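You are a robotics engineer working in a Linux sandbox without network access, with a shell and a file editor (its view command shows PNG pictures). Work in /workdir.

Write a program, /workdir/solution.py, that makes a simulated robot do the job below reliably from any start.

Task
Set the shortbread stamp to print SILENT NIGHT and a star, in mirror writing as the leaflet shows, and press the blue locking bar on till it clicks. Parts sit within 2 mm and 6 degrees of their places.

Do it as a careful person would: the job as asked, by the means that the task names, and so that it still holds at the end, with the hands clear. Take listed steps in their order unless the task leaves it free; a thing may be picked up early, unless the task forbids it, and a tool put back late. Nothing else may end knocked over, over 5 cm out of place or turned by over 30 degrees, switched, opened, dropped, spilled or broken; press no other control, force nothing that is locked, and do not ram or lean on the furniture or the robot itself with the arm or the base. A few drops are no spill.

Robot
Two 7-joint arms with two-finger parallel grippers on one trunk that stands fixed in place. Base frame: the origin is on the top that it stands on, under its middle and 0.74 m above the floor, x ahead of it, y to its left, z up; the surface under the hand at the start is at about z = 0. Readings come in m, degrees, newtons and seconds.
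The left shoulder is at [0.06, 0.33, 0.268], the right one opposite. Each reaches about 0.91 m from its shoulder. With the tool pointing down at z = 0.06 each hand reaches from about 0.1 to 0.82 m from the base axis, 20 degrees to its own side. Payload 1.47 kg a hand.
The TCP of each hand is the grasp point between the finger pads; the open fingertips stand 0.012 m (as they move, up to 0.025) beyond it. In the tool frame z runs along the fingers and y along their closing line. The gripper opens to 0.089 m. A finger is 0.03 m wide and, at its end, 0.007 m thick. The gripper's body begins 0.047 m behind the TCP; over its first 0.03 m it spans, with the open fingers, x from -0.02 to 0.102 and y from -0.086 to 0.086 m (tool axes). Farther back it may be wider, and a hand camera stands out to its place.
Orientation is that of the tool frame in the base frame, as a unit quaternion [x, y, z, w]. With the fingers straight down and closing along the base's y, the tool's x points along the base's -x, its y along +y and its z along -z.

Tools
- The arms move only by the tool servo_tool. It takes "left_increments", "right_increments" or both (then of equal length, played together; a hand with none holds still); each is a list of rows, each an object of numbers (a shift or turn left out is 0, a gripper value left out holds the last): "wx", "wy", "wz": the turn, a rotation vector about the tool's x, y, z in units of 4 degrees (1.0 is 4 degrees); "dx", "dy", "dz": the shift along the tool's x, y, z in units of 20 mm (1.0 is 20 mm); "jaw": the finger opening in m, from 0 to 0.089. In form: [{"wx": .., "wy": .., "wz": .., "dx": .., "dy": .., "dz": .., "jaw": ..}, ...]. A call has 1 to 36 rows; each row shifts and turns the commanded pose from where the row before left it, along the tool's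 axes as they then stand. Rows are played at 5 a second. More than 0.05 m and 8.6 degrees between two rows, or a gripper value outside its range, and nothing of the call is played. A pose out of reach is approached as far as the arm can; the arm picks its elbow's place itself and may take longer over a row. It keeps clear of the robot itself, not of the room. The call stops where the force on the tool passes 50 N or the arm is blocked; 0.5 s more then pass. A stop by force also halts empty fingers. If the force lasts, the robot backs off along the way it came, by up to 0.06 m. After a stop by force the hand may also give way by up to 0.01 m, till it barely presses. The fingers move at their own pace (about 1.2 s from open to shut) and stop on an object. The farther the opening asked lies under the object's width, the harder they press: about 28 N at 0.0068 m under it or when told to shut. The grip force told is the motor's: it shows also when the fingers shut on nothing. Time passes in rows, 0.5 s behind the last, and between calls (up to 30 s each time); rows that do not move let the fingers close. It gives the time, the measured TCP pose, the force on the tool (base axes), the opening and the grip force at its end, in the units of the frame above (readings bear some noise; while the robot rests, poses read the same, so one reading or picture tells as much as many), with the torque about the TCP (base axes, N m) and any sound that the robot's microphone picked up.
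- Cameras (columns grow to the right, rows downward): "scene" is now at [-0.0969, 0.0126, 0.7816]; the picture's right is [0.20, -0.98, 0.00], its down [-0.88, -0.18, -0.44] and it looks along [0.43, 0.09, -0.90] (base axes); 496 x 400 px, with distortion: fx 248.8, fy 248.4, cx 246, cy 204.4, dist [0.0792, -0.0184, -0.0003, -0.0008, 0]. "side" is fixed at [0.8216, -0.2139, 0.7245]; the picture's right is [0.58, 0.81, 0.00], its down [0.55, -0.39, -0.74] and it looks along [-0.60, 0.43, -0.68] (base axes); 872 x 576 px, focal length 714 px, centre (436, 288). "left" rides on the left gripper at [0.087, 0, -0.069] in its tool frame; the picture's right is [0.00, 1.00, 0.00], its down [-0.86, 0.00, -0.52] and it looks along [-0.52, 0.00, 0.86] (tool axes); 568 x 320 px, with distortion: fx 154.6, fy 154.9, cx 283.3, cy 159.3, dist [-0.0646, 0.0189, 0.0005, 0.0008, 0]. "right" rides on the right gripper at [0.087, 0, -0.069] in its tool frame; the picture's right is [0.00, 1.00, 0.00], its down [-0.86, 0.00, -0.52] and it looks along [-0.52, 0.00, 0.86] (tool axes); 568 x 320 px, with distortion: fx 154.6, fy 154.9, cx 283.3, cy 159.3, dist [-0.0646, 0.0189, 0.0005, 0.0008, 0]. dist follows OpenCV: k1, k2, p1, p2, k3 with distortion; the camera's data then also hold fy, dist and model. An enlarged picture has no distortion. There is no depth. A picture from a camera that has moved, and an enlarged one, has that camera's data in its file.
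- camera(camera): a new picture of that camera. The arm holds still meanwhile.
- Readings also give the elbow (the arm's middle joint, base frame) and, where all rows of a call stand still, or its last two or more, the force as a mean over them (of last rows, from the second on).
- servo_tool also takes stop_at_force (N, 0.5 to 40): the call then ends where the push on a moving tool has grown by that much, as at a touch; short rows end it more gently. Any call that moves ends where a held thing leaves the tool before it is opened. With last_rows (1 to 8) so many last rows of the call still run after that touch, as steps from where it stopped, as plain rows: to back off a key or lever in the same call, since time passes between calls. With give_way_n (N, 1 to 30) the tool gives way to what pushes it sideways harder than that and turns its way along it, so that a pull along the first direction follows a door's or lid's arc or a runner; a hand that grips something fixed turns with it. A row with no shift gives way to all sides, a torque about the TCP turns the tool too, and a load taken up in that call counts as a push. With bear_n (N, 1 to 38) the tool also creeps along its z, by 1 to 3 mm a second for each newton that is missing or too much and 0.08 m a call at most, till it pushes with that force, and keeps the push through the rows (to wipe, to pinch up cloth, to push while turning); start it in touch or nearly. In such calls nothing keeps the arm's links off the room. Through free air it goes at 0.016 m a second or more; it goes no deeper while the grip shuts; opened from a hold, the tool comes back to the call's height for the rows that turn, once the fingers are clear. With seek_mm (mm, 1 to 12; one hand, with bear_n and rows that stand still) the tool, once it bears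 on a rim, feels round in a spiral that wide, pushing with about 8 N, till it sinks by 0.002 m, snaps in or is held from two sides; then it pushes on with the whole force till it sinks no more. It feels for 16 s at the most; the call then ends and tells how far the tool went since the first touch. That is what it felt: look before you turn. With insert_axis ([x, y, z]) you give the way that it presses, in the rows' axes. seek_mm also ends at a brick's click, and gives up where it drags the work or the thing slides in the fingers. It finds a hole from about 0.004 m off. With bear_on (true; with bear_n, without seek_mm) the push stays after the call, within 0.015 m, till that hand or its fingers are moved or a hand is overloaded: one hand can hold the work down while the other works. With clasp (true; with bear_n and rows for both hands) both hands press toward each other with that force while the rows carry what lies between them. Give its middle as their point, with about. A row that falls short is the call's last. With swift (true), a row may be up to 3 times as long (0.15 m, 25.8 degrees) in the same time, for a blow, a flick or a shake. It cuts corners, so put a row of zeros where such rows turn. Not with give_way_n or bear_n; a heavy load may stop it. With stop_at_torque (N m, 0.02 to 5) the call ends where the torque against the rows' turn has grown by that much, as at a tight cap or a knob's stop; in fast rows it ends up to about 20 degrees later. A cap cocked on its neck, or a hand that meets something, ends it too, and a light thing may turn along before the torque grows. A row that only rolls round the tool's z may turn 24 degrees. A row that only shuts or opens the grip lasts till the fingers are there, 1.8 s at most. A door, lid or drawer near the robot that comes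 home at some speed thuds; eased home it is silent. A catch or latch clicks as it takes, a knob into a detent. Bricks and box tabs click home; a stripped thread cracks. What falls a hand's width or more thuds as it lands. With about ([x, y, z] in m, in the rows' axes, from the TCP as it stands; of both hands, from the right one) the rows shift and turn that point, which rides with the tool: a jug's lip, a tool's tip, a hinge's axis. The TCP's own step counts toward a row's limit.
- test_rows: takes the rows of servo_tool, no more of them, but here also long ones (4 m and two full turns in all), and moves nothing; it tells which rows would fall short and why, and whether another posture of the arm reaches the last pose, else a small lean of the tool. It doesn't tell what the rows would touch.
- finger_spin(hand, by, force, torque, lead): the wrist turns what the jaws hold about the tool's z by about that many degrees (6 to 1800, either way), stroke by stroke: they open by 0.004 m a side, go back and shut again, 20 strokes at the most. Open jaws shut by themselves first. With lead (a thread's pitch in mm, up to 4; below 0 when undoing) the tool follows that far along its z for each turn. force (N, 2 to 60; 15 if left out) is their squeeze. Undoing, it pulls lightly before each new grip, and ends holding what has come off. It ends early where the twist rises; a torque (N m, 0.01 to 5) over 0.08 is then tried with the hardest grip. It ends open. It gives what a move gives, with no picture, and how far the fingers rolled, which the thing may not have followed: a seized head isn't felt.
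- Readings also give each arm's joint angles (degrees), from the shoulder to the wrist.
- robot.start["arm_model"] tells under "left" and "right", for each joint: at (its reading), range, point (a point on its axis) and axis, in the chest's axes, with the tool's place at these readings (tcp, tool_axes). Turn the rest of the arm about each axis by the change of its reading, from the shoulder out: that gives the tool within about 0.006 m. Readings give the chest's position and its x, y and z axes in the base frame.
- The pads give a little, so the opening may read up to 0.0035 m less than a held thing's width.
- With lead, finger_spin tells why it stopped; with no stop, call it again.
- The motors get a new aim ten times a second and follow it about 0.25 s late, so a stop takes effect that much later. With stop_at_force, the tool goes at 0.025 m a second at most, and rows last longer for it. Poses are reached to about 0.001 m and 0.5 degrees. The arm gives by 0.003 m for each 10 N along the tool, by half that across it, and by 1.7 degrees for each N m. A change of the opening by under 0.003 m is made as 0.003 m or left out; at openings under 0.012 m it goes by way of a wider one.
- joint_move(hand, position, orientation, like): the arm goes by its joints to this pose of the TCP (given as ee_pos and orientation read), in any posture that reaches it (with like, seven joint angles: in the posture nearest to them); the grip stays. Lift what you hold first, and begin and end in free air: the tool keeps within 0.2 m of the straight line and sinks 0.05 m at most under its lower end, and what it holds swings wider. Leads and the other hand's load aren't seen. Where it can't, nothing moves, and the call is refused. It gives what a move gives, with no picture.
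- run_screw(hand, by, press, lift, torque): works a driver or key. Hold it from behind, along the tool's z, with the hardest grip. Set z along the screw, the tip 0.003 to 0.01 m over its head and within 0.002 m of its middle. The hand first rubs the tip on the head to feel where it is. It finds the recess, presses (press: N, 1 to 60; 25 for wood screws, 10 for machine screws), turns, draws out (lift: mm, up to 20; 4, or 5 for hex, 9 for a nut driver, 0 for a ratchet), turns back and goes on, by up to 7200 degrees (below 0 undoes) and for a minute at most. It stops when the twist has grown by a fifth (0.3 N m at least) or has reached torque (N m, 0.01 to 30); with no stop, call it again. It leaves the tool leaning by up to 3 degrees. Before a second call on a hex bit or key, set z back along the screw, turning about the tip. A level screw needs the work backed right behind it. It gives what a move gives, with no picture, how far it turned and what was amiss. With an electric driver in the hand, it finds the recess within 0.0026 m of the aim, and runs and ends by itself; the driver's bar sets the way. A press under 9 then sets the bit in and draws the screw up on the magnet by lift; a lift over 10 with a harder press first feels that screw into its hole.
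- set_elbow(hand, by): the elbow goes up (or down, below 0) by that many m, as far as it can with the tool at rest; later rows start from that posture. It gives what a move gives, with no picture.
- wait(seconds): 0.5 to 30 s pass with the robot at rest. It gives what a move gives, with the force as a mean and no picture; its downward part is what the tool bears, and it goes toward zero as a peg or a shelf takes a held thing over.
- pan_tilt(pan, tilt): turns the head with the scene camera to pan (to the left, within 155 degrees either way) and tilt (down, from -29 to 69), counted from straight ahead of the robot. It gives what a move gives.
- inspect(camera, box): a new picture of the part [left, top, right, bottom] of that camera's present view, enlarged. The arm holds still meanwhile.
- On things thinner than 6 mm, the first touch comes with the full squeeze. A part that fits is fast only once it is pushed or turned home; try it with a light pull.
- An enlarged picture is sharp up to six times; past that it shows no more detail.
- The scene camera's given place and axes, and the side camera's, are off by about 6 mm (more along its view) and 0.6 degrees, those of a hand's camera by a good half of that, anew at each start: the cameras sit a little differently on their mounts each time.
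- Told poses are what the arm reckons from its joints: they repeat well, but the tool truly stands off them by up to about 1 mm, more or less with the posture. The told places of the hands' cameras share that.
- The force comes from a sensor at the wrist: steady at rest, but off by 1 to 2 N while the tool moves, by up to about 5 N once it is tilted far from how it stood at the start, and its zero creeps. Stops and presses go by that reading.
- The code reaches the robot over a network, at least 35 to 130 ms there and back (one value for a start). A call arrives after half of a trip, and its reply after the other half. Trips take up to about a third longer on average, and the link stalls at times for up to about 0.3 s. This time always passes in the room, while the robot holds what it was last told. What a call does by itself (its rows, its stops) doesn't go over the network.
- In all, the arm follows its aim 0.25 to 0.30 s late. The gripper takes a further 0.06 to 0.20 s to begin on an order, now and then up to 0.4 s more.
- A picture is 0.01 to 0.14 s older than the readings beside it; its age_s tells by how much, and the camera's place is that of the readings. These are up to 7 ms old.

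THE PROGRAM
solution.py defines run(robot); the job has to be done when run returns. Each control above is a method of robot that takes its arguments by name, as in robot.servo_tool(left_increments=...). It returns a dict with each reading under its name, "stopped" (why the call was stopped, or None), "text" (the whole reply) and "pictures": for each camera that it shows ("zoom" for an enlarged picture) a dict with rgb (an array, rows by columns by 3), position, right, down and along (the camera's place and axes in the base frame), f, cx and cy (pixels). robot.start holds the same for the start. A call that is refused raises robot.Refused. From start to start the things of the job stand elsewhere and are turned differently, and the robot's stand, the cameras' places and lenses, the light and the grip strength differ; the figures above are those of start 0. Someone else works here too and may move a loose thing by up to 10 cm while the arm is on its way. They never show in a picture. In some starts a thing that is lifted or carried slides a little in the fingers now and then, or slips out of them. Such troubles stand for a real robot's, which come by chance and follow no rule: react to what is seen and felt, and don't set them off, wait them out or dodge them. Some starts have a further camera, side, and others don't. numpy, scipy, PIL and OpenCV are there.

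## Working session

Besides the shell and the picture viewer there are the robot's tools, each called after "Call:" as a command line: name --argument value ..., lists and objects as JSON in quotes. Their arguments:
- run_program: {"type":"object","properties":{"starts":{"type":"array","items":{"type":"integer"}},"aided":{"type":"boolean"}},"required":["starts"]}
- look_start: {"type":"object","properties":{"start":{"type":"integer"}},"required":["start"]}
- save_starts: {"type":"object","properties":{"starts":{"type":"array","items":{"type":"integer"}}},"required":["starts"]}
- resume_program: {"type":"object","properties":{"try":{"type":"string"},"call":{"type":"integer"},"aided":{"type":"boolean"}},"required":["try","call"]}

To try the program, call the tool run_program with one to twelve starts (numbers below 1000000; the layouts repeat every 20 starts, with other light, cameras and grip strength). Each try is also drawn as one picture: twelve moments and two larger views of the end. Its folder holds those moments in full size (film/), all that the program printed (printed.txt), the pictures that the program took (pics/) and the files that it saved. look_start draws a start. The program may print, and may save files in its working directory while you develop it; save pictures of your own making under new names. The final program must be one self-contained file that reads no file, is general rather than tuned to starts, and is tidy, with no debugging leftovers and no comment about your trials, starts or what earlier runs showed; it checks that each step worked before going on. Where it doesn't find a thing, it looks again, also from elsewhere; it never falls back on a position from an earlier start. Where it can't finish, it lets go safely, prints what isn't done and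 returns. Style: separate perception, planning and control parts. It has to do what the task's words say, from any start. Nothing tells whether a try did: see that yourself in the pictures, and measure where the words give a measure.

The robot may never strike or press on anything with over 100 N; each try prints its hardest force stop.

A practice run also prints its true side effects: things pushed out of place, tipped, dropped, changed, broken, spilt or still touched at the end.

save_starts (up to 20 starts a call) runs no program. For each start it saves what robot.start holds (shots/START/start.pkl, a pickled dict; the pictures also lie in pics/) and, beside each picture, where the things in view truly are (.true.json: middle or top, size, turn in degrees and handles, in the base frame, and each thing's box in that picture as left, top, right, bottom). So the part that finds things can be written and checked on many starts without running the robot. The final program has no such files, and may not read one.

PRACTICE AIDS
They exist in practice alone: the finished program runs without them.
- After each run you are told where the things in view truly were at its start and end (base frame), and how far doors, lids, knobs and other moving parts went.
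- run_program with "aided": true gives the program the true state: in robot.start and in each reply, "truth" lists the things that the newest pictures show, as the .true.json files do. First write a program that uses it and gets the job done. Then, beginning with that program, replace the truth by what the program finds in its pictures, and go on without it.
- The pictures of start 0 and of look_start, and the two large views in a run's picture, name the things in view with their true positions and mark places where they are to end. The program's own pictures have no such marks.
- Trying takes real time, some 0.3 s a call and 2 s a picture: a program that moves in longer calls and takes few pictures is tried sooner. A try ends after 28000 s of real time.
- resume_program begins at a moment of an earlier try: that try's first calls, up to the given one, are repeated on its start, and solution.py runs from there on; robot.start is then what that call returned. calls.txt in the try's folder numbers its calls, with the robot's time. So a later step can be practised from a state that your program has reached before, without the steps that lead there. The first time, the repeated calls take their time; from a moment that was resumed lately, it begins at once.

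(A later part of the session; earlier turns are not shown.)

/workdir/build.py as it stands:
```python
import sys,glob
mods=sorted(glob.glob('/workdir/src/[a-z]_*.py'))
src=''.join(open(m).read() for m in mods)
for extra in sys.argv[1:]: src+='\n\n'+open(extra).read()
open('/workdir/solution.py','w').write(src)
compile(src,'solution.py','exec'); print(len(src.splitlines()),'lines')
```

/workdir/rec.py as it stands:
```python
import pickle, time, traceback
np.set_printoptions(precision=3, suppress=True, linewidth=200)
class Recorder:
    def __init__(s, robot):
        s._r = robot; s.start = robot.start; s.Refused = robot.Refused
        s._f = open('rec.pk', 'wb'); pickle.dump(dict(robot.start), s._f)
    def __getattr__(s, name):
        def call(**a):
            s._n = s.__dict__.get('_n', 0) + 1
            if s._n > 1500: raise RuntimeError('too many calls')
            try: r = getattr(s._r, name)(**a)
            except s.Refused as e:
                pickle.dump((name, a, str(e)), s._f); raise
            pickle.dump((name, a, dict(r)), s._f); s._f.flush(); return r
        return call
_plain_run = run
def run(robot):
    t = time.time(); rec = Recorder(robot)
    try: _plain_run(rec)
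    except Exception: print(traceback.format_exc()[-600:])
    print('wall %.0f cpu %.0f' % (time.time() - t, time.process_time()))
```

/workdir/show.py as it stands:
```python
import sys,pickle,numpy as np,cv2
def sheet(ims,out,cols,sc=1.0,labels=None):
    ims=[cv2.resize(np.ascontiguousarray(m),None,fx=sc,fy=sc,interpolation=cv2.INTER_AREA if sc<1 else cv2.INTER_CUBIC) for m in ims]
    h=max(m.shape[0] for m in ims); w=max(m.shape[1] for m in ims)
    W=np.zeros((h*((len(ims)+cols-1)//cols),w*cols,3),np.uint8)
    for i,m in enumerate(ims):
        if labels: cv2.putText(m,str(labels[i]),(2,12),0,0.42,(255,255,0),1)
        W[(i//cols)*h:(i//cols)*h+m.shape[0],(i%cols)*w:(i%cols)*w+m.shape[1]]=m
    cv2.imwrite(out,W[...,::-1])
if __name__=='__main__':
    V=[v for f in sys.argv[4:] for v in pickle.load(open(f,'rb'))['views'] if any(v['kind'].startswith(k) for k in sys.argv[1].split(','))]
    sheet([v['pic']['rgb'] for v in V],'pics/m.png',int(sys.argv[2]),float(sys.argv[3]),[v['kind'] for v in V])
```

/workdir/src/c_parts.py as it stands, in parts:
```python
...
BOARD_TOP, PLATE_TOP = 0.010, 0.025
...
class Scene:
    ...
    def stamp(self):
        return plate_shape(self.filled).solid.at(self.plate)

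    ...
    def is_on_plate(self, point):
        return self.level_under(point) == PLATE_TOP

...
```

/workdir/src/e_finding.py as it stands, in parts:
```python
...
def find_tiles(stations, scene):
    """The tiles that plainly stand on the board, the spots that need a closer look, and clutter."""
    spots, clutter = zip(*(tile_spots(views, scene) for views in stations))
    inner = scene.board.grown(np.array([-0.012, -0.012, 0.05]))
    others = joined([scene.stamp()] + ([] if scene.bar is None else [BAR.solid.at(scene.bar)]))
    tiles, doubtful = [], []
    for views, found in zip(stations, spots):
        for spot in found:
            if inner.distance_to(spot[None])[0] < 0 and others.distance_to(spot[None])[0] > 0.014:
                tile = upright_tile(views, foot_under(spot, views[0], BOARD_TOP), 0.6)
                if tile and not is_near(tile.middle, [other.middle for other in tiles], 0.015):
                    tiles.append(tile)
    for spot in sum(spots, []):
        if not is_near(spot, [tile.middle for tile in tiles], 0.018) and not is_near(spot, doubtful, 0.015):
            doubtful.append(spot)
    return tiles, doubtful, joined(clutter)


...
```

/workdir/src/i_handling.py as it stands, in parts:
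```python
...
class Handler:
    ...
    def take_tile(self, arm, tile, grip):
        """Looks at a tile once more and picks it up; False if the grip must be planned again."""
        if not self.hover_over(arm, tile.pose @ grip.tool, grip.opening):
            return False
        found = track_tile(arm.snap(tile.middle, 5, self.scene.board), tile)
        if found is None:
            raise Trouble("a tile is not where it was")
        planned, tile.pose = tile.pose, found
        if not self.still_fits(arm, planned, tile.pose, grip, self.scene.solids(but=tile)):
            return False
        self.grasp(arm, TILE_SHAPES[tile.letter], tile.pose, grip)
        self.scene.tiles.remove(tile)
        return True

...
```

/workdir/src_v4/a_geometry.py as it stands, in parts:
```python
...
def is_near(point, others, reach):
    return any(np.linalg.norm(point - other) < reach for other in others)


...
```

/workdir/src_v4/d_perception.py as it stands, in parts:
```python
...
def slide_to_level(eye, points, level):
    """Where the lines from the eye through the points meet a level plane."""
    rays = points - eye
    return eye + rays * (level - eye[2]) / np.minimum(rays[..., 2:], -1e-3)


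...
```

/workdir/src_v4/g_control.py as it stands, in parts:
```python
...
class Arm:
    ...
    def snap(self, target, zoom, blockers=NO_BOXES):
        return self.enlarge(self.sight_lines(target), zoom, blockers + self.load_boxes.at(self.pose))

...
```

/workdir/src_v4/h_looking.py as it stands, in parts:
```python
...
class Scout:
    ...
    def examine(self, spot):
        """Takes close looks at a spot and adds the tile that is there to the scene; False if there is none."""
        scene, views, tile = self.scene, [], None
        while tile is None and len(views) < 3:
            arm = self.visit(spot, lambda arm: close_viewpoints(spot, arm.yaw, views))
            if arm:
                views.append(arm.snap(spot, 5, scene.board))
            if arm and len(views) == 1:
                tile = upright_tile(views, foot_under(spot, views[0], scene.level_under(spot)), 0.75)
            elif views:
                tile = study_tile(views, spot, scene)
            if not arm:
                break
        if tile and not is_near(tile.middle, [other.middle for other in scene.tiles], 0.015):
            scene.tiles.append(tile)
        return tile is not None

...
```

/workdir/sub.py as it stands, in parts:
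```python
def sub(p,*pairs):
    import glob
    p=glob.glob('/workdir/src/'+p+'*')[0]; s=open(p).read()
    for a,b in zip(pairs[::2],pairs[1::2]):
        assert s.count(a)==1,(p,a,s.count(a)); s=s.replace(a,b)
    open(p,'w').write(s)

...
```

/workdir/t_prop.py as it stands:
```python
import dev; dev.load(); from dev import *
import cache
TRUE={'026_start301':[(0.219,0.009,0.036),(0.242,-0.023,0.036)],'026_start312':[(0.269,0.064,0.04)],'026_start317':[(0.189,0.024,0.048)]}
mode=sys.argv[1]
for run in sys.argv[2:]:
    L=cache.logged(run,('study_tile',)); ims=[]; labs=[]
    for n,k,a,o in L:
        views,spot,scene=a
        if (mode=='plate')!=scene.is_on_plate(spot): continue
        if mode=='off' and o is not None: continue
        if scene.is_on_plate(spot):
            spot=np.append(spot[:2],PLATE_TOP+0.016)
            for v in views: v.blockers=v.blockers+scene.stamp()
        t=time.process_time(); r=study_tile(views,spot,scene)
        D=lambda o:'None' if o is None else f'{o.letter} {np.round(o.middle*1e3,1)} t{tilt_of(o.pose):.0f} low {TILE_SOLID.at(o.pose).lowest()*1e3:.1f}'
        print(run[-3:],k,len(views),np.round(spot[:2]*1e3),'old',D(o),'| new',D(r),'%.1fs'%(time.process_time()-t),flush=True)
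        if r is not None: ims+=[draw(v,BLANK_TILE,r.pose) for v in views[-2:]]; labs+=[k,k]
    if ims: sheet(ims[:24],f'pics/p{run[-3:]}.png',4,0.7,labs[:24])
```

```bash
cd /workdir; cat src/f_planning.py
```

```text
# =============================================================================
# Planning: room to move, routes and viewpoints
# =============================================================================

ROW_SHIFT, ROW_TURN = 0.04, 8.0
TRAVEL_HEIGHT, ROOMY_X = 0.060, 0.31
BELOW_TRAVEL = Boxes.spanning(((-1, -1, -0.1), (1, 1, 0.044)))


def hand_pose(pos, yaw, pitch=0.0, roll=0.0):
    """The tool pointing down, turned by yaw; a pitch above 0 raises its camera."""
    return frame(pos) @ turned(Z, yaw) @ turned(X, roll) @ TOOL_DOWN @ turned(Y, pitch)


def hand_angles(pose):
    """Yaw, roll and pitch of a tool pose."""
    return Rotation.from_matrix((pose @ TOOL_DOWN)[:3, :3]).as_euler("ZXY", degrees=True)


def yaws_near(yaw, step=30):
    """Yaws all round the circle, the nearest to this one first."""
    return sorted(range(0, 360, step), key=lambda other: abs(wrap(other - yaw)))


def backed(pose, by):
    return pose @ frame(-by * Z)


def raised(pose, gap, load=NO_BOXES):
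    """A tool pose, lifted till the hand and its load are high enough to travel."""
    lowest = (finger_boxes(gap) + load + body_boxes(gap).grown(6 * MM)).at(pose).lowest()
    return shifted(pose, Z * max(0, TRAVEL_HEIGHT - lowest))


def hover(pose, gap, load=NO_BOXES):
    """The tool pose from which the hand looks at its work before it goes in."""
    return raised(backed(pose, 0.03), gap, load)


def sweep(start, end, shift=ROW_SHIFT):
    """Evenly spaced tool poses after start up to end."""
    first, last = hand_angles(start), hand_angles(end)
    change = wrap(last - first)
    span = np.hypot(change[0], change[2]) + abs(change[1])
    count = max(1, int(np.ceil(distance(start, end) / shift)), int(np.ceil(span / ROW_TURN)))
    poses = []
    for part in np.arange(1, count + 1) / count:
        yaw, roll, pitch = first + part * change
        poses.append(hand_pose(start[:3, 3] + part * (end[:3, 3] - start[:3, 3]), yaw, pitch, roll))
    return poses


def viewpoint(target, reach, yaw, pitch=0.0, slant=28.0):
    """The tool pose whose camera has the target this far off, slant degrees off the fingers' line."""
    pose = hand_pose((0, 0, 0), yaw, pitch)
    sight = np.array([-np.sin(np.radians(slant)), 0, np.cos(np.radians(slant))])
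    return shifted(pose, target - apply(pose, CAMERA_IN_TOOL[:3, 3] + reach * sight))


def close_viewpoints(target, yaw, earlier=()):
    """Tool poses for a close look at a target, from a side that differs from those of the earlier views."""
    for reach, pitch, turn in itertools.product((0.19, 0.25, 0.32), (0, -15, 20), yaws_near(yaw)):
        pose = viewpoint(target, reach, turn, pitch)
        sight = unit(apply(pose, CAMERA_IN_TOOL[:3, 3]) - target)
        if all(sight @ unit(view.eye - target) < np.cos(np.radians(32)) for view in earlier):
            yield pose


def overview_points(y, side):
    """Tool poses from which an arm's camera looks down from this y on its half of the board."""
    for height, x, turn in itertools.product((0.52, 0.46), (0.3, 0.35), (0, 15, -15)):
        yield viewpoint(np.array([x, y, 0]), height, turn - side * 90, 18, 18)


def parking_pose(side):
    return hand_pose((0.28, side * 0.53, 0.25), -side * 90)


def stops_between(start, end, shoulder):
    """Tool poses at which a route may stop: over its two ends, out from the shoulder, and at roomy places."""
    for pose in (start, end):
        outward = (pose[:3, 3] - shoulder) * (1, 1, 0)
        if np.linalg.norm(outward) < 0.25:
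            yield shifted(pose, 0.28 * unit(outward) - outward)
    for height in (0.16, 0.28):
        yield from (shifted(pose, Z * (height - pose[2, 3])) for pose in (start, end) if pose[2, 3] < height - 0.01)
        yield from (hand_pose((ROOMY_X, np.sign(shoulder[1]) * y, height), 180) for y in (-0.06, 0.12, 0.32))


def unwinding_postures(chain, start, end):
    """Postures with the upper arm upright, between which its twist can be undone while the hand stays put."""
    coupling = np.sign(chain.axes[0] @ chain.axes[2])
    azimuths = np.linspace(start[0] + coupling * start[2], end[0], 3) if abs(start[2]) > 30 else []
    postures = [[azimuth - coupling * twist, 0, twist, 108, 0, 72, roll]
                for azimuth in azimuths for twist, roll in ((start[2], start[6]), (0, end[6]))]
    return np.clip(np.reshape(postures, (-1, 7)), chain.limits[:, 0] + 4, chain.limits[:, 1] - 4)


def balls_gap(a, b):
    apart = np.linalg.norm(a[..., :, None, :3] - b[:, :3], axis=-1)
    return (apart - a[..., :, None, 3] - b[:, 3]).min(axis=(-2, -1))


class Room:
    """Tells how much room one arm has among the things and the rest of the robot."""
    FINGER_MARGIN, BODY_MARGIN, ARM_MARGIN = 1.5 * MM, 6 * MM, 8 * MM
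    COLUMN_MARGIN, OTHER_ARM_MARGIN = 10 * MM, 48 * MM
    JOINT_LEVERS = np.radians([0.45, 0.45, 0.3, 0.4, 0.15, 0.25, 0.1])

    def __init__(self, chain, things, other_arm, avoided=()):
        self.chain, self.things, self.avoided = chain, things, avoided
        self.others = np.vstack([HEAD_POST, other_arm + (0, 0, 0, self.OTHER_ARM_MARGIN)])
        self.robot = np.vstack([self.others, chain.column + (0, 0, 0, self.COLUMN_MARGIN)])

    def for_hand(self, pose, gap, load=NO_BOXES):
        """Room beyond the margins for the hand and what it carries; below 0: too tight."""
        near, body = (finger_boxes(gap) + load).at(pose), body_boxes(gap).at(pose)
        to_robot = ((near + body).distance_to(self.robot[:, :3]) - self.robot[:, 3]).min()
        return min(near.gap_to(self.things) - self.FINGER_MARGIN,
                   body.gap_to(self.things) - self.BODY_MARGIN, to_robot - self.BODY_MARGIN)

    def for_links(self, joints):
        """Room beyond the margin for the arm's links in each posture."""
        balls = self.chain.balls(joints)
        flat = balls.reshape(-1, 4)
        to_things = (self.things.distance_to(flat[:, :3]) - flat[:, 3]).reshape(len(joints), -1)
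        return np.minimum.reduce([to_things.min(axis=1), balls_gap(balls, self.others),
                                  balls_gap(balls[:, -5:], self.chain.column)]) - self.ARM_MARGIN

    def admits(self, poses, gap, load=NO_BOXES):
        if any(self.for_hand(pose, gap, load) < 0 for pose in poses):
            return False
        joints, reached = self.chain.postures(poses)
        return reached.all() and self.for_links(joints).min() >= 0

    def lets_in(self, pose, gap):
        """Whether the hand can come down to this pose from its hover."""
        if any(distance(pose, other) < 5 * MM and angle_between(pose, other) < 10 for other in self.avoided):
            return False
        near = backed(pose, 0.018)
        return self.admits([pose, backed(pose, 0.009), near, *sweep(near, hover(pose, gap), shift=0.015)], gap)

    def lets_swing(self, start, end, gap, load):
        """Whether the arm is free to go from one posture straight to another."""
        joints = np.linspace(start, end, 2 + int(self.swing_length(start, end) / 0.012))
        links, tools = self.for_links(joints), self.chain.tools(joints)
        if links.min() < min(0, links[0] - MM) or not strays_little(tools):
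            return False
        ends = min(self.for_hand(tool, gap, load) for tool in tools[[0, -1]])
        spare = min(12 * MM, 0.5 * ends, ends - MM)
        return all(self.for_hand(tool, gap, load) >= spare for tool in tools[1:-1])

    def swing_length(self, start, end):
        return float(np.linalg.norm((end - start) * self.JOINT_LEVERS))

    def route(self, joints, goal, stops, gap, load, barred):
        """The shortest list of (tool pose, posture) from these joints to the goal, by no barred leg; or None."""
        postures, reached = self.chain.postures([goal, *stops])
        postures = np.vstack([postures, unwinding_postures(self.chain, joints, postures[0])])
        poses = [goal, *stops, *self.chain.tools(postures)[len(reached):]]
        usable = self.for_links(postures) >= 0
        usable[:len(reached)] &= reached
        unvisited = {k for k in np.flatnonzero(usable) if self.for_hand(poses[k], gap, load) >= 0}
        legs = []

        def branch(path, length):
            here = postures[path[-1]] if path else joints
            shunned = [end for start, end in barred if distance(start, self.chain.tools(here[None])[0]) < 0.015]
            for k in unvisited:
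                if not any(np.allclose(end, poses[k], atol=0.01) for end in shunned):
                    so_far = length + self.swing_length(here, postures[k]) + 0.15
                    heapq.heappush(legs, (so_far + self.swing_length(postures[k], postures[0]), so_far, (*path, k)))

        branch((), 0.0)
        while legs and 0 in unvisited:
            _, length, path = heapq.heappop(legs)
            here = postures[path[-2]] if path[1:] else joints
            if path[-1] in unvisited and self.lets_swing(here, postures[path[-1]], gap, load):
                if path[-1] == 0:
                    return [(poses[k], postures[k]) for k in path]
                unvisited.remove(path[-1])
                branch(path, length)
        return None


def strays_little(tools):
    """Whether a swing keeps as near to its straight line as the robot demands."""
    places = tools[:, :3, 3]
    straight = np.linspace(places[0], places[-1], len(places))
    return (np.linalg.norm(places - straight, axis=1).max() < 0.17
            and places[:, 2].min() > straight[:, 2].min() - 0.035)


# =============================================================================
# Planning: grips and moves
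# =============================================================================

PITCH_RANGE, MOST_ROLL = (-33, 60), 42
STANDING_TILTS = (0, 10, 20, 30, 38)


@dataclass
class Grip:
    """The tool's pose in a part's axes, and the gap of the jaws on the part (within play) and on the way to it."""
    tool: np.ndarray
    width: float
    opening: float
    play: float = 3 * MM


SETTING_GRIPS = [Grip(hand_pose((0, 0, 0.033), yaw), 2 * BODY[1, 1], 0.029) for yaw in (0, 180)]
BAR_GRIPS = [Grip(hand_pose((0, 0, 0.0305), yaw), 2 * HANDLE[1, 1], 0.024) for yaw in (0, 180)]


def direct_move(room, hand, part, grips, plate, seats):
    """The grip and the seat with which one hold takes a part into the plate; or None."""
    def rolling(option):
        grip, seat = option
        roll = room.chain.postures([hand, part @ grip.tool, plate @ seat @ grip.tool])[0][:, 6]
        return np.abs(np.diff(roll)).sum() + 3 * np.maximum(np.abs(roll[1:]) - 120, 0).sum()

    for grip, seat in sorted(itertools.product(grips, seats), key=rolling):
        if room.lets_in(part @ grip.tool, grip.opening) and room.lets_in(plate @ seat @ grip.tool, grip.opening):
            return grip, seat
    return None


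def pad_area(tool, box, axis, margin):
    """How many square mm of a box's side a finger pad covers when it closes along this axis."""
    spans = [np.arange(low + MM / 2, high, MM) for low, high in box.T]
    spans[axis] = [0.0]
    x, _, z = apply(inverse(tool), np.stack(np.meshgrid(*spans), axis=-1).reshape(-1, 3)).T
    return int(((np.abs(x) < FINGER_HALF_WIDTH + margin) & (z < finger_reach(0.02) + margin)).sum())


def lean_cost(pitch):
    return (pitch / np.where(pitch > 0, 50, 30)) ** 2


def release_pose(grip, pitch):
    """The tool pose of this pitch that rests a held tile on the origin, or None if the hand is in the way."""
    pose = hand_pose((0, 0, 0), 0, pitch)
    tile = pose @ inverse(grip.tool)
    pose = shifted(pose, -np.append(apply(tile, TILE_MIDDLE)[:2], TILE_SOLID.at(tile).lowest()))
    free = PITCH_RANGE[0] <= pitch <= PITCH_RANGE[1] and finger_boxes(grip.opening).at(pose).lowest() > 2.5 * MM
    return pose if free else None


@functools.cache
def turning_holds(tilts):
    """(cost, grip, release pose) for every hold on a tile's body or foot that can put it down with such a tilt."""
    holds, choices = [], ((1, 0), range(-180, 180, 15), range(-16, 17, 4), range(-6, 13, 3))
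    for axis, pitch, across, deep in itertools.product(*choices):
        tool = hand_pose(TILE_MIDDLE, 90 * (1 - axis), pitch) @ frame((across * MM, 0, deep * MM - finger_reach(0.02)))
        box = FLANGE if pad_area(tool, FLANGE, axis, 1.5 * MM) else BODY
        area = pad_area(tool, box, axis, -MM)
        if area < 50:
            continue
        grips = [Grip(turned(Z, turn) @ tool, 2 * box[1, axis], 2 * box[1, axis] + 0.011) for turn in (0, 180)]
        for tilt in tilts:
            lean = pitch - np.copysign(tilt, pitch)
            release = release_pose(grips[0], lean)
            if release is not None:
                cost = 70 / min(area, 160) + (tilt / 28) ** 2 + lean_cost(lean)
                holds += [(cost, grip, release) for grip in grips]
    return holds


def free_spots(scene, tile):
    """Other places on the board for a tile, roomy and near ones first."""
    x, y = np.meshgrid(np.arange(0.18, 0.41, 0.01), np.arange(-0.55, 0.55, 0.01))
    spots = np.column_stack([x.ravel(), y.ravel(), np.full(x.size, BOARD_TOP)])
    spots = spots[scene.board.grown(np.array([-0.035, -0.035, 0.01])).distance_to(spots) < 0]
    room = scene.standing(but=tile).distance_to(spots + 8 * MM * Z)
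    cost = np.linalg.norm(spots - tile.middle, axis=1) + np.abs(spots[:, 0] - 0.3) - 8 * np.minimum(room, 0.05)
    taken = [tile.pose[:3, 3]] * tile.upright
    for k in np.argsort(cost):
        if room[k] > 0.024 and not is_near(spots[k], taken, 0.035):
            taken.append(spots[k])
            yield spots[k]


def setting_holds(rooms, scene, tile):
    """The (room, grip) pairs by which a tile can go into its next slot, or into any if it is unread.

    A tile that lies on the plate has to come off even while no slot is free for it.
    """
    slots = [slot for slot in scene.open_slots() if tile.letter in (slot.letter, None)]
    seats = [seat for slot in slots[:None if tile.letter is None else 1] for seat in slot.seats]
    pairs = list(itertools.product(rooms, SETTING_GRIPS))
    holds = [(room, grip) for room, grip in pairs
             if any(room.lets_in(scene.plate @ seat @ grip.tool, grip.opening) for seat in seats)]
    return holds or pairs * scene.is_on_plate(tile.middle)


def is_handy(pose, holds):
    """Whether one of these holds can take a tile that stands at about this pose."""
    return any(room.admits([pose @ turned(Z, turn) @ grip.tool for turn in (-8, 8)], grip.opening)
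               and room.lets_in(pose @ grip.tool, grip.opening) for room, grip in holds)


def tiles_to_turn(scene, row):
    """Groups of tiles whose turning may let this row go on, the most promising group first.

    Spare letters stay where they are, so a tile that can't be read is taken only for want of a letter.
    """
    letters = [slot.letter for slot in row]
    known = [tile.letter for tile in scene.tiles]
    lacking = any(letters.count(letter) > known.count(letter) for letter in letters)
    needed = [tile for tile in scene.tiles if tile.letter in [slot.letter for slot in scene.open_slots()]]
    unread = [tile for tile in scene.tiles if tile.letter is None]
    wanted = [tile for tile in needed if tile.letter in letters] + unread * lacking
    on_plate = [tile for tile in needed + unread if scene.is_on_plate(tile.middle)]
    beside = [tile for tile in needed + unread if tile not in wanted
              and any(distance(tile.pose, other.pose) < 0.05 for other in wanted)]
    return on_plate, [t for t in wanted if not t.upright], [t for t in wanted if t.upright], beside


def possible_picks(room, pose, tilts):
    """The holds that can take a tile at this pose, as (grip, release pose), the best first."""
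    holds = turning_holds(tilts)
    picks = pose @ np.array([grip.tool for _, grip, _ in holds])
    pitch = np.degrees(np.arctan2(picks[:, 2, 0], -picks[:, 2, 2]))
    roll = np.degrees(np.arcsin(picks[:, 2, 1]))
    costs = np.array([cost for cost, _, _ in holds]) + lean_cost(pitch) + (roll / 30) ** 2
    possible = np.flatnonzero((pitch >= PITCH_RANGE[0]) & (pitch <= PITCH_RANGE[1]) & (np.abs(roll) < MOST_ROLL))
    for k in possible[np.argsort(costs[possible])]:
        _, grip, release = holds[k]
        if room.for_hand(picks[k], grip.opening) > 0.7 * MM and room.lets_in(picks[k], grip.opening):
            yield grip, release


def serving_spots(room, spots, next_holds):
    """The first few spots at which a tile is handy both for this arm and for one of the next holds."""
    def serves(spot):
        return all(any(is_handy(frame(spot) @ turned(Z, yaw), holds) for yaw in (0, 90))
                   for holds in (next_holds, [(room, grip) for grip in SETTING_GRIPS]))

    return list(itertools.islice(filter(serves, spots), 6))


def turning_move(room, tile, spots, next_holds):
    """The grip and the release pose that stand a tile at a spot, handy for one of the next holds; or None.

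    A tile that is let go with a moderate tilt rocks onto its foot. If no hold can stand it up at once,
    it is laid on its side where one can.
    """
    good_spots = functools.cache(lambda: serving_spots(room, spots, next_holds))

    def first_move(pose, tilts, tries, leads_on):
        for grip, release in itertools.islice(possible_picks(room, pose, tilts), tries):
            for spot, yaw in itertools.product(good_spots(), yaws_near(hand_angles(pose @ grip.tool)[0])):
                down = frame(spot) @ turned(Z, yaw) @ release
                if room.lets_in(down, grip.opening) and leads_on(down @ inverse(grip.tool)):
                    return grip, down
        return None

    def standing_move(pose):
        return first_move(pose, STANDING_TILTS, 12, lambda left: is_handy(levelled(left, BOARD_TOP), next_holds))

    def can_be_stood_up(lying):
        place = frame(lying[:3, 3])
        return all(standing_move(place @ turned(Z, askew) @ inverse(place) @ lying) for askew in (-6, 6))

    return standing_move(tile.pose) or first_move(tile.pose, (LYING_TILT,), 2, can_be_stood_up)


def pinches(tile):
    """Grips that close on a tile from any side, whether or not they are square to it; the surest first."""
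    corners, rated = TILE_SOLID.at(tile.pose).corners(), []
    choices = range(0, 360, 15), (0, 20, -20, 40), (0, 4, -4, 8, -8, 11, -11), (6, 3, 0, -3)
    for yaw, pitch, across, deep in itertools.product(*choices):
        tool = hand_pose(tile.middle, yaw, pitch) @ frame((across * MM, 0, deep * MM - finger_reach(0.03)))
        span = apply(inverse(tool), corners)[:, 1]
        tool = inverse(tile.pose) @ tool @ frame((span.min() + span.max()) / 2 * Y)
        cost = np.ptp(span) / (8 * MM) + (across / 7) ** 2 + ((6 - deep) / 6) ** 2 + lean_cost(pitch)
        rated.append((cost, Grip(tool, 0.026, np.ptp(span) + 0.011, play=0.012)))
    return [grip for _, grip in sorted(rated, key=lambda pair: pair[0])]


def freeing_move(room, tile, spots, next_holds):
    """The grip and the release pose that take a hemmed-in tile, as it lies, to an open spot; or None."""
    roomy = (grip for grip in pinches(tile) if room.for_hand(tile.pose @ grip.tool, grip.opening) > 0.7 * MM
             and room.lets_in(tile.pose @ grip.tool, grip.opening))
    grips, under = list(itertools.islice(roomy, 4)), np.append(tile.middle[:2], TILE_SOLID.at(tile.pose).lowest())
    good_spots = serving_spots(room, spots, next_holds) if grips else []
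    for grip, spot, turn in itertools.product(grips, good_spots, yaws_near(0)):
        down = frame(spot) @ turned(Z, turn) @ frame(-under) @ tile.pose @ grip.tool
        if room.lets_in(down, grip.opening):
            return grip, down
    return None
```

```bash
cd /workdir; grep -n "def is_near" -A4 src/*; grep -n "BOARD_TOP\b.*=\|PLATE_TOP\b.*=" src/c_parts.py | head; cat src/g_control.py; cat sub.py
```

```text
src/a_geometry.py:74:def is_near(point, others, reach):
src/a_geometry.py-75-    return any(np.linalg.norm(point - other) < reach for other in others)
src/a_geometry.py-76-
src/a_geometry.py-77-
src/a_geometry.py-78-def angle_between(a, b):
7:BOARD_TOP, PLATE_TOP = 0.010, 0.025


# =============================================================================
# Control: the arms
# =============================================================================

class Trouble(Exception):
    """A step did not work out."""


class Link:
    """Calls the robot and keeps its latest readings."""

    def __init__(self, robot):
        self.robot, self.readings = robot, dict(robot.start)

    def call(self, control, **arguments):
        try:
            reply = getattr(self.robot, control)(**arguments)
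        except self.robot.Refused as refusal:
            raise Trouble(f"{control} was refused: {refusal}") from refusal
        self.readings.update(reply)
        return reply

    def heard_click(self):
        return bool(re.search(r"heard:.*(snap|click)", self.readings["text"]))


def increments(start, poses):
    rows = []
    for before, after in zip([start] + poses, poses):
        step = inverse(before) @ after
        values = np.concatenate([step[:3, 3] / 0.02, rotvec(step) / 4.0])
        rows.append(dict(zip(("dx", "dy", "dz", "wx", "wy", "wz"), map(float, values))))
    return rows


@dataclass
class Load:
    """A part between the fingers: its shape, its pose in the tool's axes, and how it was taken."""
    shape: Shape
    held: np.ndarray
    grip: Grip
    origin: np.ndarray


class Arm:
    """One arm with its gripper and its hand camera."""

    def __init__(self, link, name):
        self.link, self.name = link, name
        start = link.robot.start
        chest = from_axes(*np.array(start["chest axes"], float), start["chest position"])
        self.chain = Chain(start["arm_model"][name], chest)
        self.side = np.sign(self.chain.shoulder[1])
        self.lens = start["pictures"][name]
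        self.mount_error, self.white, self.calibrated = np.eye(4), 1.0, False
        self.aim, self.load = self.pose, None

    def reading(self, key):
        return np.array(self.link.readings[f"{self.name}_{key}"], float)

    @property
    def pose(self):
        turn = Rotation.from_quat(self.reading("orientation")).as_rotvec(degrees=True)
        return frame(self.reading("ee_pos"), turn)

    @property
    def gap(self):
        return float(self.reading("finger_gap"))

    @property
    def joints(self):
        return self.reading("joint angles")

    @property
    def yaw(self):
        return hand_angles(self.aim)[0]

    @property
    def holding(self):
        return self.load is not None and self.gap > 5 * MM

    @property
    def load_boxes(self):
        return self.load.shape.solid.at(self.load.held) if self.load else NO_BOXES

    @property
    def parked(self):
        return distance(self.pose, parking_pose(self.side)) < 0.01

    def balls(self, as_parked=False):
        """Balls that cover this arm and its hand, as they stand or as they would when parked."""
        pose, joints = self.pose, self.joints[None]
        if as_parked:
            pose = parking_pose(self.side)
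            joints = self.chain.postures([pose])[0]
        hand = apply(pose, [(0, 0, -0.11), (0, 0.04, -0.05), (0, -0.04, -0.05), (0, 0, -0.01), (0.09, 0, -0.08)])
        return np.vstack([self.chain.column, self.chain.balls(joints)[0],
                          np.column_stack([hand, np.full(len(hand), 0.06)])])

    def reaches(self, end):
        """Asks the robot whether the arm can go straight to this pose."""
        rows = increments(self.aim, sweep(self.aim, end, shift=0.03))
        return "fall short" not in self.link.call("test_rows", **{f"{self.name}_increments": rows})["text"]

    def swing_to(self, pose, posture):
        """Goes to a pose by the joints; False if the robot will not."""
        try:
            reply = self.link.call("joint_move", hand=self.name, position=pose[:3, 3].tolist(), like=posture.tolist(),
                                   orientation=Rotation.from_matrix(pose[:3, :3]).as_quat().tolist())
        except Trouble:
            return False
        self.aim = pose
        self.check_arrival(pose, reply["stopped"])
        return True

    def check_arrival(self, pose, stopped):
        if stopped or distance(self.pose, pose) > 0.01:
            self.aim = self.pose
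            raise Trouble(f"the {self.name} arm did not get through: {stopped or 'it fell short'}")

    def play(self, poses, jaw=None, **options):
        """Moves through the poses, one row each; returns why it stopped early, or None."""
        for first in range(0, len(poses), 36):
            part = poses[first:first + 36]
            rows = increments(self.aim, part)
            if jaw is not None:
                rows = [dict(row, jaw=float(jaw)) for row in rows]
            stopped = self.link.call("servo_tool", **{f"{self.name}_increments": rows}, **options)["stopped"]
            if stopped or "bear_n" in options:
                self.aim = self.pose
            else:
                miss = inverse(part[-1]) @ self.pose
                self.aim = part[-1] @ frame(miss[:3, 3] / 2, rotvec(miss) / 2)
            if stopped:
                return stopped
        return None

    def follow(self, poses):
        """Moves through free air and comes to rest at the last pose."""
        stopped = self.play(poses + poses[-1:])
        if not stopped and distance(self.pose, poses[-1]) > 5 * MM:
            self.aim = self.pose
            stopped = self.play(sweep(self.aim, poses[-1], 0.01) + poses[-1:])
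        self.check_arrival(poses[-1], stopped)

    def move(self, end, shift=ROW_SHIFT):
        self.follow(sweep(self.aim, end, shift))

    def approach(self, end):
        """Comes near the work slowly enough to stop at a touch; False if something is in the way."""
        return not self.play(sweep(self.aim, end, 5 * MM) + [end], stop_at_force=6)

    def feel_toward(self, end, shift, force):
        """Moves slowly till the end or a touch; returns how far short it stopped."""
        self.play(sweep(self.aim, end, shift=shift) + [end], stop_at_force=force)
        return distance(self.pose, end)

    def set_jaw(self, gap):
        self.play([self.aim], gap)

    def sight_lines(self, points):
        """Points of the room in the camera's picture plane at unit depth."""
        seen = apply(inverse(self.pose @ CAMERA_IN_TOOL @ self.mount_error), points)
        return seen[..., :2] / np.maximum(seen[..., 2:], 0.02)

    def half_field(self, zoom):
        return np.array(self.lens["rgb"].shape[1::-1]) / (2 * zoom * self.lens["f"])

    def enlarge(self, middle, zoom, blockers):
        """An enlarged picture from the hand camera around a point of its picture plane."""
        lens, box = self.lens, []
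        k1, k2 = lens.get("dist", (0, 0))[:2]
        play = self.half_field(1) - self.half_field(zoom)
        middle = np.clip(middle, -play, play)
        for corner in (middle - self.half_field(zoom), middle + self.half_field(zoom)):
            r2 = min(corner @ corner, 3.0)
            pixel = np.array([lens["cx"], lens["cy"]]) + lens["f"] * corner * (1 + k1 * r2 + k2 * r2 ** 2)
            box += [int(round(v)) for v in np.clip(pixel, 0, lens["rgb"].shape[1::-1])]
        picture = self.link.call("inspect", camera=self.name, box=box)["pictures"]["zoom"]
        view = View(picture, self.mount_error, self.white)
        view.blockers = finger_boxes(self.gap - MM).at(self.pose) + blockers
        return view

    def snap(self, target, zoom, blockers=NO_BOXES):
        return self.enlarge(self.sight_lines(target), zoom, blockers + self.load_boxes.at(self.pose))

    def snap_load(self, zoom):
        return self.enlarge(self.sight_lines(apply(self.pose @ self.load.held, TILE_MIDDLE)), zoom, NO_BOXES)

    def cover(self, points, zoom):
        """Overlapping enlarged pictures that together show these points of the room."""
        lines, half = np.clip(self.sight_lines(points), -self.half_field(1), self.half_field(1)), self.half_field(zoom)
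        low, high = lines.min(axis=0), lines.max(axis=0)
        counts = np.ceil((high - low) / (1.8 * half)).astype(int)
        middles = [a + (b - a) * (np.arange(n) + 0.5) / n for a, b, n in zip(low, high, counts)]
        return [self.enlarge(np.array(middle), zoom, ROBOT_FEET) for middle in itertools.product(*middles)]


class Cell:
    """The two arms and what is known of the scene. One arm works while the other is parked."""

    def __init__(self, robot):
        self.link = Link(robot)
        self.arms = [Arm(self.link, name) for name in ("right", "left")]
        self.scene = Scene()
        self.avoided = []

    def other(self, arm):
        return self.arms[arm is self.arms[0]]

    def arms_for(self, point):
        """Both arms, the one that is better placed for this point first."""
        return sorted(self.arms, key=lambda arm: self.effort(arm, point))

    @staticmethod
    def effort(arm, point):
        return abs(point[1] - 0.25 * arm.side) + 0.25 * arm.parked

    def room(self, arm, things):
        return Room(arm.chain, things, self.other(arm).balls(as_parked=True), self.avoided)

    def travel_room(self, arm):
        return Room(arm.chain, BELOW_TRAVEL + self.scene.standing(), self.other(arm).balls())

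    def _go(self, arm, goals, jaw):
        room = self.travel_room(arm)
        roomy = (goal for goal in goals if room.admits([goal], jaw or arm.gap, arm.load_boxes))
        if not any(self._swing(arm, room, goal) for goal in itertools.islice(roomy, 4)):
            return False
        if jaw and abs(arm.gap - jaw) > 2 * MM:
            arm.set_jaw(jaw)
        return True

    @staticmethod
    def _swing(arm, room, goal):
        def gets_to(pose, posture):
            if arm.swing_to(pose, posture):
                return True
            straight = room.admits(sweep(arm.aim, pose), arm.gap, arm.load_boxes) and arm.reaches(pose)
            if straight:
                arm.move(pose)
            return straight

        stops, barred = list(stops_between(arm.aim, goal, arm.chain.shoulder)), []
        while len(barred) < 10 and (route := room.route(arm.joints, goal, stops, arm.gap, arm.load_boxes, barred)):
            refused = next((pose for pose, posture in route if not gets_to(pose, posture)), None)
            if refused is None or refused is goal and not arm.load:
                return refused is None
            barred.append((arm.aim, refused))
        return False

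    def park(self, arm):
        return arm.parked or self._go(arm, [parking_pose(arm.side)], SETTING_GRIPS[0].opening)

    def park_both(self):
        first, second = self.arms
        return all([self.park(first) or self.park(second) and self.park(first), self.park(second)])

    def travel(self, arm, goals, jaw=None):
        """Takes the arm to the first of these tool poses that it can get to; says whether it could."""
        return self.park(self.other(arm)) and self._go(arm, goals, jaw)
def sub(p,*pairs):
    import glob
    p=glob.glob('/workdir/src/'+p+'*')[0]; s=open(p).read()
    for a,b in zip(pairs[::2],pairs[1::2]):
        assert s.count(a)==1,(p,a,s.count(a)); s=s.replace(a,b)
    open(p,'w').write(s)

def between(p,a,b,new):
    import glob
    p=glob.glob('/workdir/src/'+p+'*')[0]; s=open(p).read()
    assert s.count(a)==1,(a,s.count(a))
    i=s.index(a); j=s.index(b,i+1) if b else len(s)
    open(p,'w').write(s[:i]+new+s[j:])
```

```bash
cd /workdir; python3 - <<'E'
from sub import *
sub('e_','''    for spot in sum(spots, []):
        if not is_near(spot, [tile.middle for tile in tiles], 0.018) and not is_near(spot, doubtful, 0.015):
            doubtful.append(spot)
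''','''    for views, found in zip(stations, spots):
        for spot in found:
            spot = slide_to_level(views[0].eye, spot, PLATE_TOP + 0.014) if scene.is_on_plate(spot) else spot
            if not is_near(spot, [tile.middle for tile in tiles], 0.018) and not is_near(spot, doubtful, 0.015):
                doubtful.append(spot)
''')
sub('h_','views.append(arm.snap(spot, 5, scene.board))','views.append(arm.snap(spot, 5, scene.board + scene.stamp()))')
sub('i_','arm.snap(tile.middle, 5, self.scene.board), tile)','arm.snap(tile.middle, 5, self.scene.board + self.scene.stamp()), tile)')
E
cat /tmp/l1.txt /tmp/l2.txt; cat dev.py | head -60; sleep 240; cat /tmp/l1.txt /tmp/l2.txt; ls -la runs/026*/log.pk
```

```text
import pickle,glob,time,sys,os
from show import sheet
def load(*extra):
    for n in sorted(glob.glob('/workdir/src/[a-z]_*.py'))+list(extra): exec(compile(open(n).read(),n,'exec'),globals())
    np.set_printoptions(precision=3,suppress=True,linewidth=200)
def draw(view,shape,pose,sc=1,im=None,col=(255,0,0)):
    if im is None: im=cv2.resize(np.clip(view.rgb,0,255).astype('u1'),None,fx=sc,fy=sc,interpolation=cv2.INTER_CUBIC)
    _,_,px,_=visible_edges(view,shape,pose)
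    for p in (px+0.5)*sc-0.5: cv2.circle(im,(int(p[0]*16),int(p[1]*16)),12,col,-1,cv2.LINE_AA,4)
    return im
def read(run,most=1500):
    d=glob.glob(f'/workdir/runs/{run}*')[0] if not os.path.isdir(run) else run
    f=open(d+'/rec.pk','rb'); start=pickle.load(f); calls=[]
    while len(calls)<most:
        try: calls.append(pickle.load(f))
        except Exception: break
    return start,calls
class Diverged(BaseException): pass
class Replay:
    class Refused(Exception): pass
    def __init__(s,run,strict=False): s.start,s.calls=read(run); s.k=0; s.strict=strict
    def __getattr__(s,name):
        def call(**a):
            if s.k>=len(s.calls): raise Diverged('end')
            n,b,r=s.calls[s.k]
            if n!=name or (set(a)!=set(b)): raise Diverged(f'{s.k}: {name} vs {n}')
            s.k+=1
            if isinstance(r,str): raise s.Refused(r)
            return r
        return call
def zooms(calls): return [(k,a['camera'],r['pictures']['zoom']) for k,(n,a,r) in enumerate(calls) if n=='inspect']
def rel(A,B): D=inverse(A)@B; return np.r_[D[:3,3]*1e3,rotvec(D)]
-rw-r--r-- 1 agent agent 357649868 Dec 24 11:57 runs/026_start301/log.pk
-rw-r--r-- 1 agent agent 278122199 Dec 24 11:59 runs/026_start318/log.pk
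```

```bash
cd /workdir; ps aux | grep mklog | head -3; time python3 t_prop.py plate 026_start301; ls -la runs/026*/log.pk
```

```text
agent    10270  0.0  0.0   4320  2644 ?        S    12:06   0:00 grep mklog
301 136 2 [220. -21.] old S [219.1 -19.   36.3] t27 low 20.0 | new None 6.5s
301 170 2 [220. -21.] old S [219.2 -17.9  36.7] t27 low 20.4 | new S [219.2 -19.2  38. ] t27 low 21.7 7.2s
301 300 2 [180. -62.] old None [181.7 -64.8  34. ] t97 low 20.0 | new None [182.  -65.1  33.1] t97 low 19.2 6.0s
301 333 2 [181. -66.] old None [182.7 -64.9  33.9] t96 low 20.0 | new None [182.4 -64.   33.4] t97 low 19.5 8.1s
301 337 2 [221.   8.] old None [223.1  11.3  32.1] t99 low 21.9 | new None [222.1  10.6  35.5] t99 low 25.3 6.7s
301 421 3 [219.   6.] old None | new None [220.3   8.6  36.2] t99 low 26.0 13.5s
301 423 3 [219.   6.] old None | new None [220.3   8.6  36.2] t99 low 26.0 18.5s
301 534 2 [219.   7.] old None [219.5   6.9  34.4] t100 low 23.8 | new None [219.1   8.3  37.5] t100 low 27.2 10.8s
301 538 2 [241. -25.] old None [242.3 -24.   32.2] t99 low 22.0 | new None [241.4 -24.7  35.2] t99 low 25.1 7.8s
301 542 3 [310. -56.] old None | new None 16.2s
301 544 3 [310. -56.] old None | new None 25.2s
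301 567 3 [242. -26.] old None | new None [241.8 -23.2  36.4] t99 low 26.2 18.6s
301 569 3 [242. -26.] old None | new None [241.8 -23.2  36.4] t99 low 26.2 25.9s
301 573 2 [219.   6.] old None [223.9   7.   32.7] t100 low 22.5 | new None [219.1   9.8  38.8] t99 low 28.4 9.9s
301 605 2 [219.   7.] old None [220.    7.3  33.8] t99 low 23.1 | new None [218.2   9.1  38.3] t97 low 27.9 10.8s
301 609 2 [241. -25.] old None [242.  -23.9  32.6] t99 low 22.4 | new None [241.3 -24.6  35.5] t99 low 25.3 8.0s
301 613 3 [307. -59.] old None | new None 16.1s
301 615 3 [307. -59.] old None | new None 24.4s
301 639 3 [311. -55.] old None | new None 15.9s
301 641 3 [311. -55.] old None | new None 24.9s
301 645 3 [241. -25.] old None | new None [241.9 -23.2  35.8] t99 low 25.6 16.2s
301 647 3 [241. -25.] old None [242.3 -23.1  32.7] t99 low 22.5 | new None [241.9 -23.2  35.8] t99 low 25.6 24.8s
301 651 3 [219.   8.] old None | new None [219.9   9.3  37.2] t99 low 26.9 17.9s
301 653 3 [219.   8.] old None [220.7   8.9  33.9] t99 low 23.7 | new None [219.9   9.3  37.2] t99 low 26.9 28.1s
301 676 2 [219.   6.] old None [220.    7.5  33.9] t99 low 23.6 | new None [219.7   7.9  35.1] t99 low 24.9 9.7s
301 680 2 [241. -26.] old None [242.2 -23.4  31.4] t100 low 21.3 | new None [241.2 -24.3  35.1] t99 low 24.9 7.5s
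301 684 3 [298. -70.] old None | new None 18.3s
301 686 3 [298. -70.] old None | new None 22.6s
301 710 2 [241. -25.] old None [242.6 -22.5  32.2] t100 low 22.0 | new None [241.6 -23.4  36.1] t99 low 25.9 9.1s
301 714 3 [219.   7.] old None | new None [220.1   9.   35.5] t99 low 25.3 15.2s
301 716 3 [219.   7.] old None | new None [220.1   9.   35.5] t99 low 25.3 22.7s
301 744 2 [219.   8.] old None [220.3   7.6  33.3] t99 low 22.2 | new None [219.7   8.1  35.7] t100 low 25.5 9.7s
301 748 2 [241. -25.] old None [242.4 -23.5  31.4] t100 low 21.3 | new None [241.3 -24.6  35.8] t99 low 25.6 8.5s
301 752 3 [313. -54.] old None | new None 18.0s
301 754 3 [313. -54.] old None | new None 26.1s
-rw-r--r-- 1 agent agent 357649868 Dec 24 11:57 runs/026_start301/log.pk
-rw-r--r-- 1 agent agent  72999595 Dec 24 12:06 runs/026_start312/log.pk
-rw-r--r-- 1 agent agent  53390025 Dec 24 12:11 runs/026_start317/log.pk
-rw-r--r-- 1 agent agent 278122199 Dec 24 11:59 runs/026_start318/log.pk
real	9m17.447s
user	8m56.501s
sys	0m1.046s
```

```bash
cd /workdir; (timeout 550 python3 t_prop.py plate 026_start312 > /tmp/p312.txt 2>&1 &) ; timeout 550 python3 t_prop.py plate 026_start317; cat /tmp/p312.txt
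```

```text
317 344 3 [182.  29.] old None | new None [190.3  24.6  47.4] t90 low 34.5 12.3s
317 346 3 [182.  29.] old None | new None [190.3  24.6  47.4] t90 low 34.5 14.7s
317 450 3 [182.  26.] old None | new S [189.5  24.1  46.6] t89 low 33.5 13.2s
317 452 3 [182.  26.] old None | new S [189.5  24.1  46.6] t89 low 33.5 16.0s
317 482 3 [182.  27.] old None | new E [189.5  24.2  46.9] t89 low 33.9 12.3s
317 484 3 [182.  27.] old None | new E [189.5  24.2  46.9] t89 low 33.9 16.1s
317 514 3 [182.  29.] old None | new E [189.8  24.1  46.4] t90 low 33.4 12.7s
317 516 3 [182.  29.] old None | new E [189.8  24.1  46.4] t90 low 33.4 16.5s
317 546 3 [181.  26.] old None | new S [189.6  24.1  46.9] t90 low 33.9 12.4s
317 548 3 [181.  26.] old None | new S [189.6  24.1  46.9] t90 low 33.9 16.1s
317 578 3 [182.  28.] old None | new E [189.6  24.2  46.8] t90 low 33.8 11.8s
317 580 3 [182.  28.] old None | new E [189.6  24.2  46.8] t90 low 33.8 15.4s
317 610 3 [181.  38.] old None | new None 13.2s
317 612 3 [181.  38.] old None | new None 17.7s
312 339 3 [249.  21.] old None | new None [248.4  23.6  35.8] t101 low 24.9 15.2s
312 341 3 [249.  21.] old None | new None [248.4  23.6  35.8] t101 low 24.9 20.1s
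312 375 3 [251.  21.] old None | new None [248.7  23.3  35.9] t101 low 24.9 13.8s
312 377 3 [251.  21.] old None [249.1  23.2  33.8] t102 low 22.9 | new None [248.7  23.3  35.9] t101 low 24.9 19.7s
312 447 3 [249.  21.] old None | new None [248.3  23.6  35.8] t101 low 24.8 11.4s
312 449 3 [249.  21.] old None | new None [248.3  23.6  35.8] t101 low 24.8 16.2s
312 496 2 [249.  21.] old None [249.6  22.2  32.8] t102 low 21.8 | new None [248.5  23.6  35.7] t101 low 24.8 7.0s
312 500 3 [265.  65.] old None | new None [268.2  65.9  39.1] t104 low 24.8 14.6s
312 502 3 [265.  65.] old None | new None [268.2  65.9  39.1] t104 low 24.8 19.8s
312 664 3 [265.  66.] old None | new None [268.7  65.4  39.7] t105 low 25.4 15.8s
312 666 3 [265.  66.] old None | new None [268.7  65.4  39.7] t105 low 25.4 24.4s
312 690 3 [265.  64.] old None | new None [268.   65.9  40.4] t104 low 26.0 18.3s
```

```bash
cd /workdir; python3 - <<'E'
from sub import *
sub('f_','on_plate = [tile for tile in needed + unread if scene.is_on_plate(tile.middle)]','on_plate = [tile for tile in scene.tiles if scene.is_on_plate(tile.middle)]')
E
(timeout 550 python3 t_prop.py off 026_start312 026_start317 > /tmp/p312.txt 2>&1 &) ; timeout 550 python3 t_prop.py off 026_start318 026_start301; cat /tmp/p312.txt
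```

```text
318 45 3 [ 161. -108.] old None | new None 13.1s
318 47 3 [ 161. -108.] old None | new None 11.2s
318 253 3 [ 159. -104.] old None | new None 13.8s
318 255 3 [ 159. -104.] old None | new None 14.4s
318 484 3 [ 163. -110.] old None | new None 13.1s
318 486 3 [ 163. -110.] old None | new None 12.8s
318 512 3 [ 163. -110.] old None | new None 13.6s
318 514 3 [ 163. -110.] old None | new None 14.1s
318 559 3 [ 163. -110.] old None | new None 12.1s
318 561 3 [ 163. -110.] old None | new None 11.7s
312 692 3 [265.  64.] old None | new None [268.   65.9  40.4] t104 low 26.0 28.0s
312 716 3 [265.  66.] old None | new None [268.7  65.2  39.5] t105 low 25.2 15.8s
312 718 3 [265.  66.] old None | new None [268.7  65.2  39.5] t105 low 25.2 24.8s
312 742 3 [265.  67.] old None | new None [268.2  66.1  39.5] t104 low 25.2 18.1s
312 744 3 [265.  67.] old None | new None [268.2  66.1  39.5] t104 low 25.2 25.8s
312 768 3 [265.  64.] old None | new None [268.9  65.3  39.4] t105 low 25.0 15.7s
```

```bash
cd /workdir; cat drops.py; python3 build.py drops.py rec.py; python3 -c "import solution"; du -sh runs; df -h /workdir | tail -1
```

```text
_insert = Handler.insert
def _dropping(self, arm, seat, depth, zoom):
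    st = self.__dict__.setdefault('_st', {})
    if not st:
        st['rng'] = np.random.default_rng(int(np.sum(self.cell.link.robot.start['pictures']['left']['rgb'], dtype=np.int64)) % 2**31)
        st['seen'] = set()
    key, rng = tuple(np.round(seat[:2, 3], 3)), st['rng']
    if depth == POCKET_DEPTH and key not in st['seen']:
        st['seen'].add(key)
        if rng.random() < 0.45:
            base = hover(self.scene.plate @ seat @ inverse(arm.load.held), arm.load.grip.opening, arm.load_boxes)
            goals = []
            for _ in range(12):
                p = apply(self.scene.plate, [rng.uniform(-0.115, 0.115), rng.uniform(-0.08, 0.08), 0])
                goals.append(hand_pose((p[0], p[1], base[2, 3] + rng.uniform(0.004, 0.03)), hand_angles(base)[0] + rng.uniform(-45, 45), rng.uniform(-12, 12)))
            if self.cell.travel(arm, goals):
                arm.load = None
                arm.set_jaw(0.04)
                raise Trouble('DROP')
    return _insert(self, arm, seat, depth, zoom)
Handler.insert = _dropping
_free = freeing_move
def freeing_move(room, tile, spots, next_holds):
    m = _free(room, tile, spots, next_holds)
    if m: print('free', tile.letter, np.round(tile.middle, 3), round(tilt_of(tile.pose)))
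    return m
2351 lines
12G	runs
/dev/vda        252G   13G   69G  16% /
```

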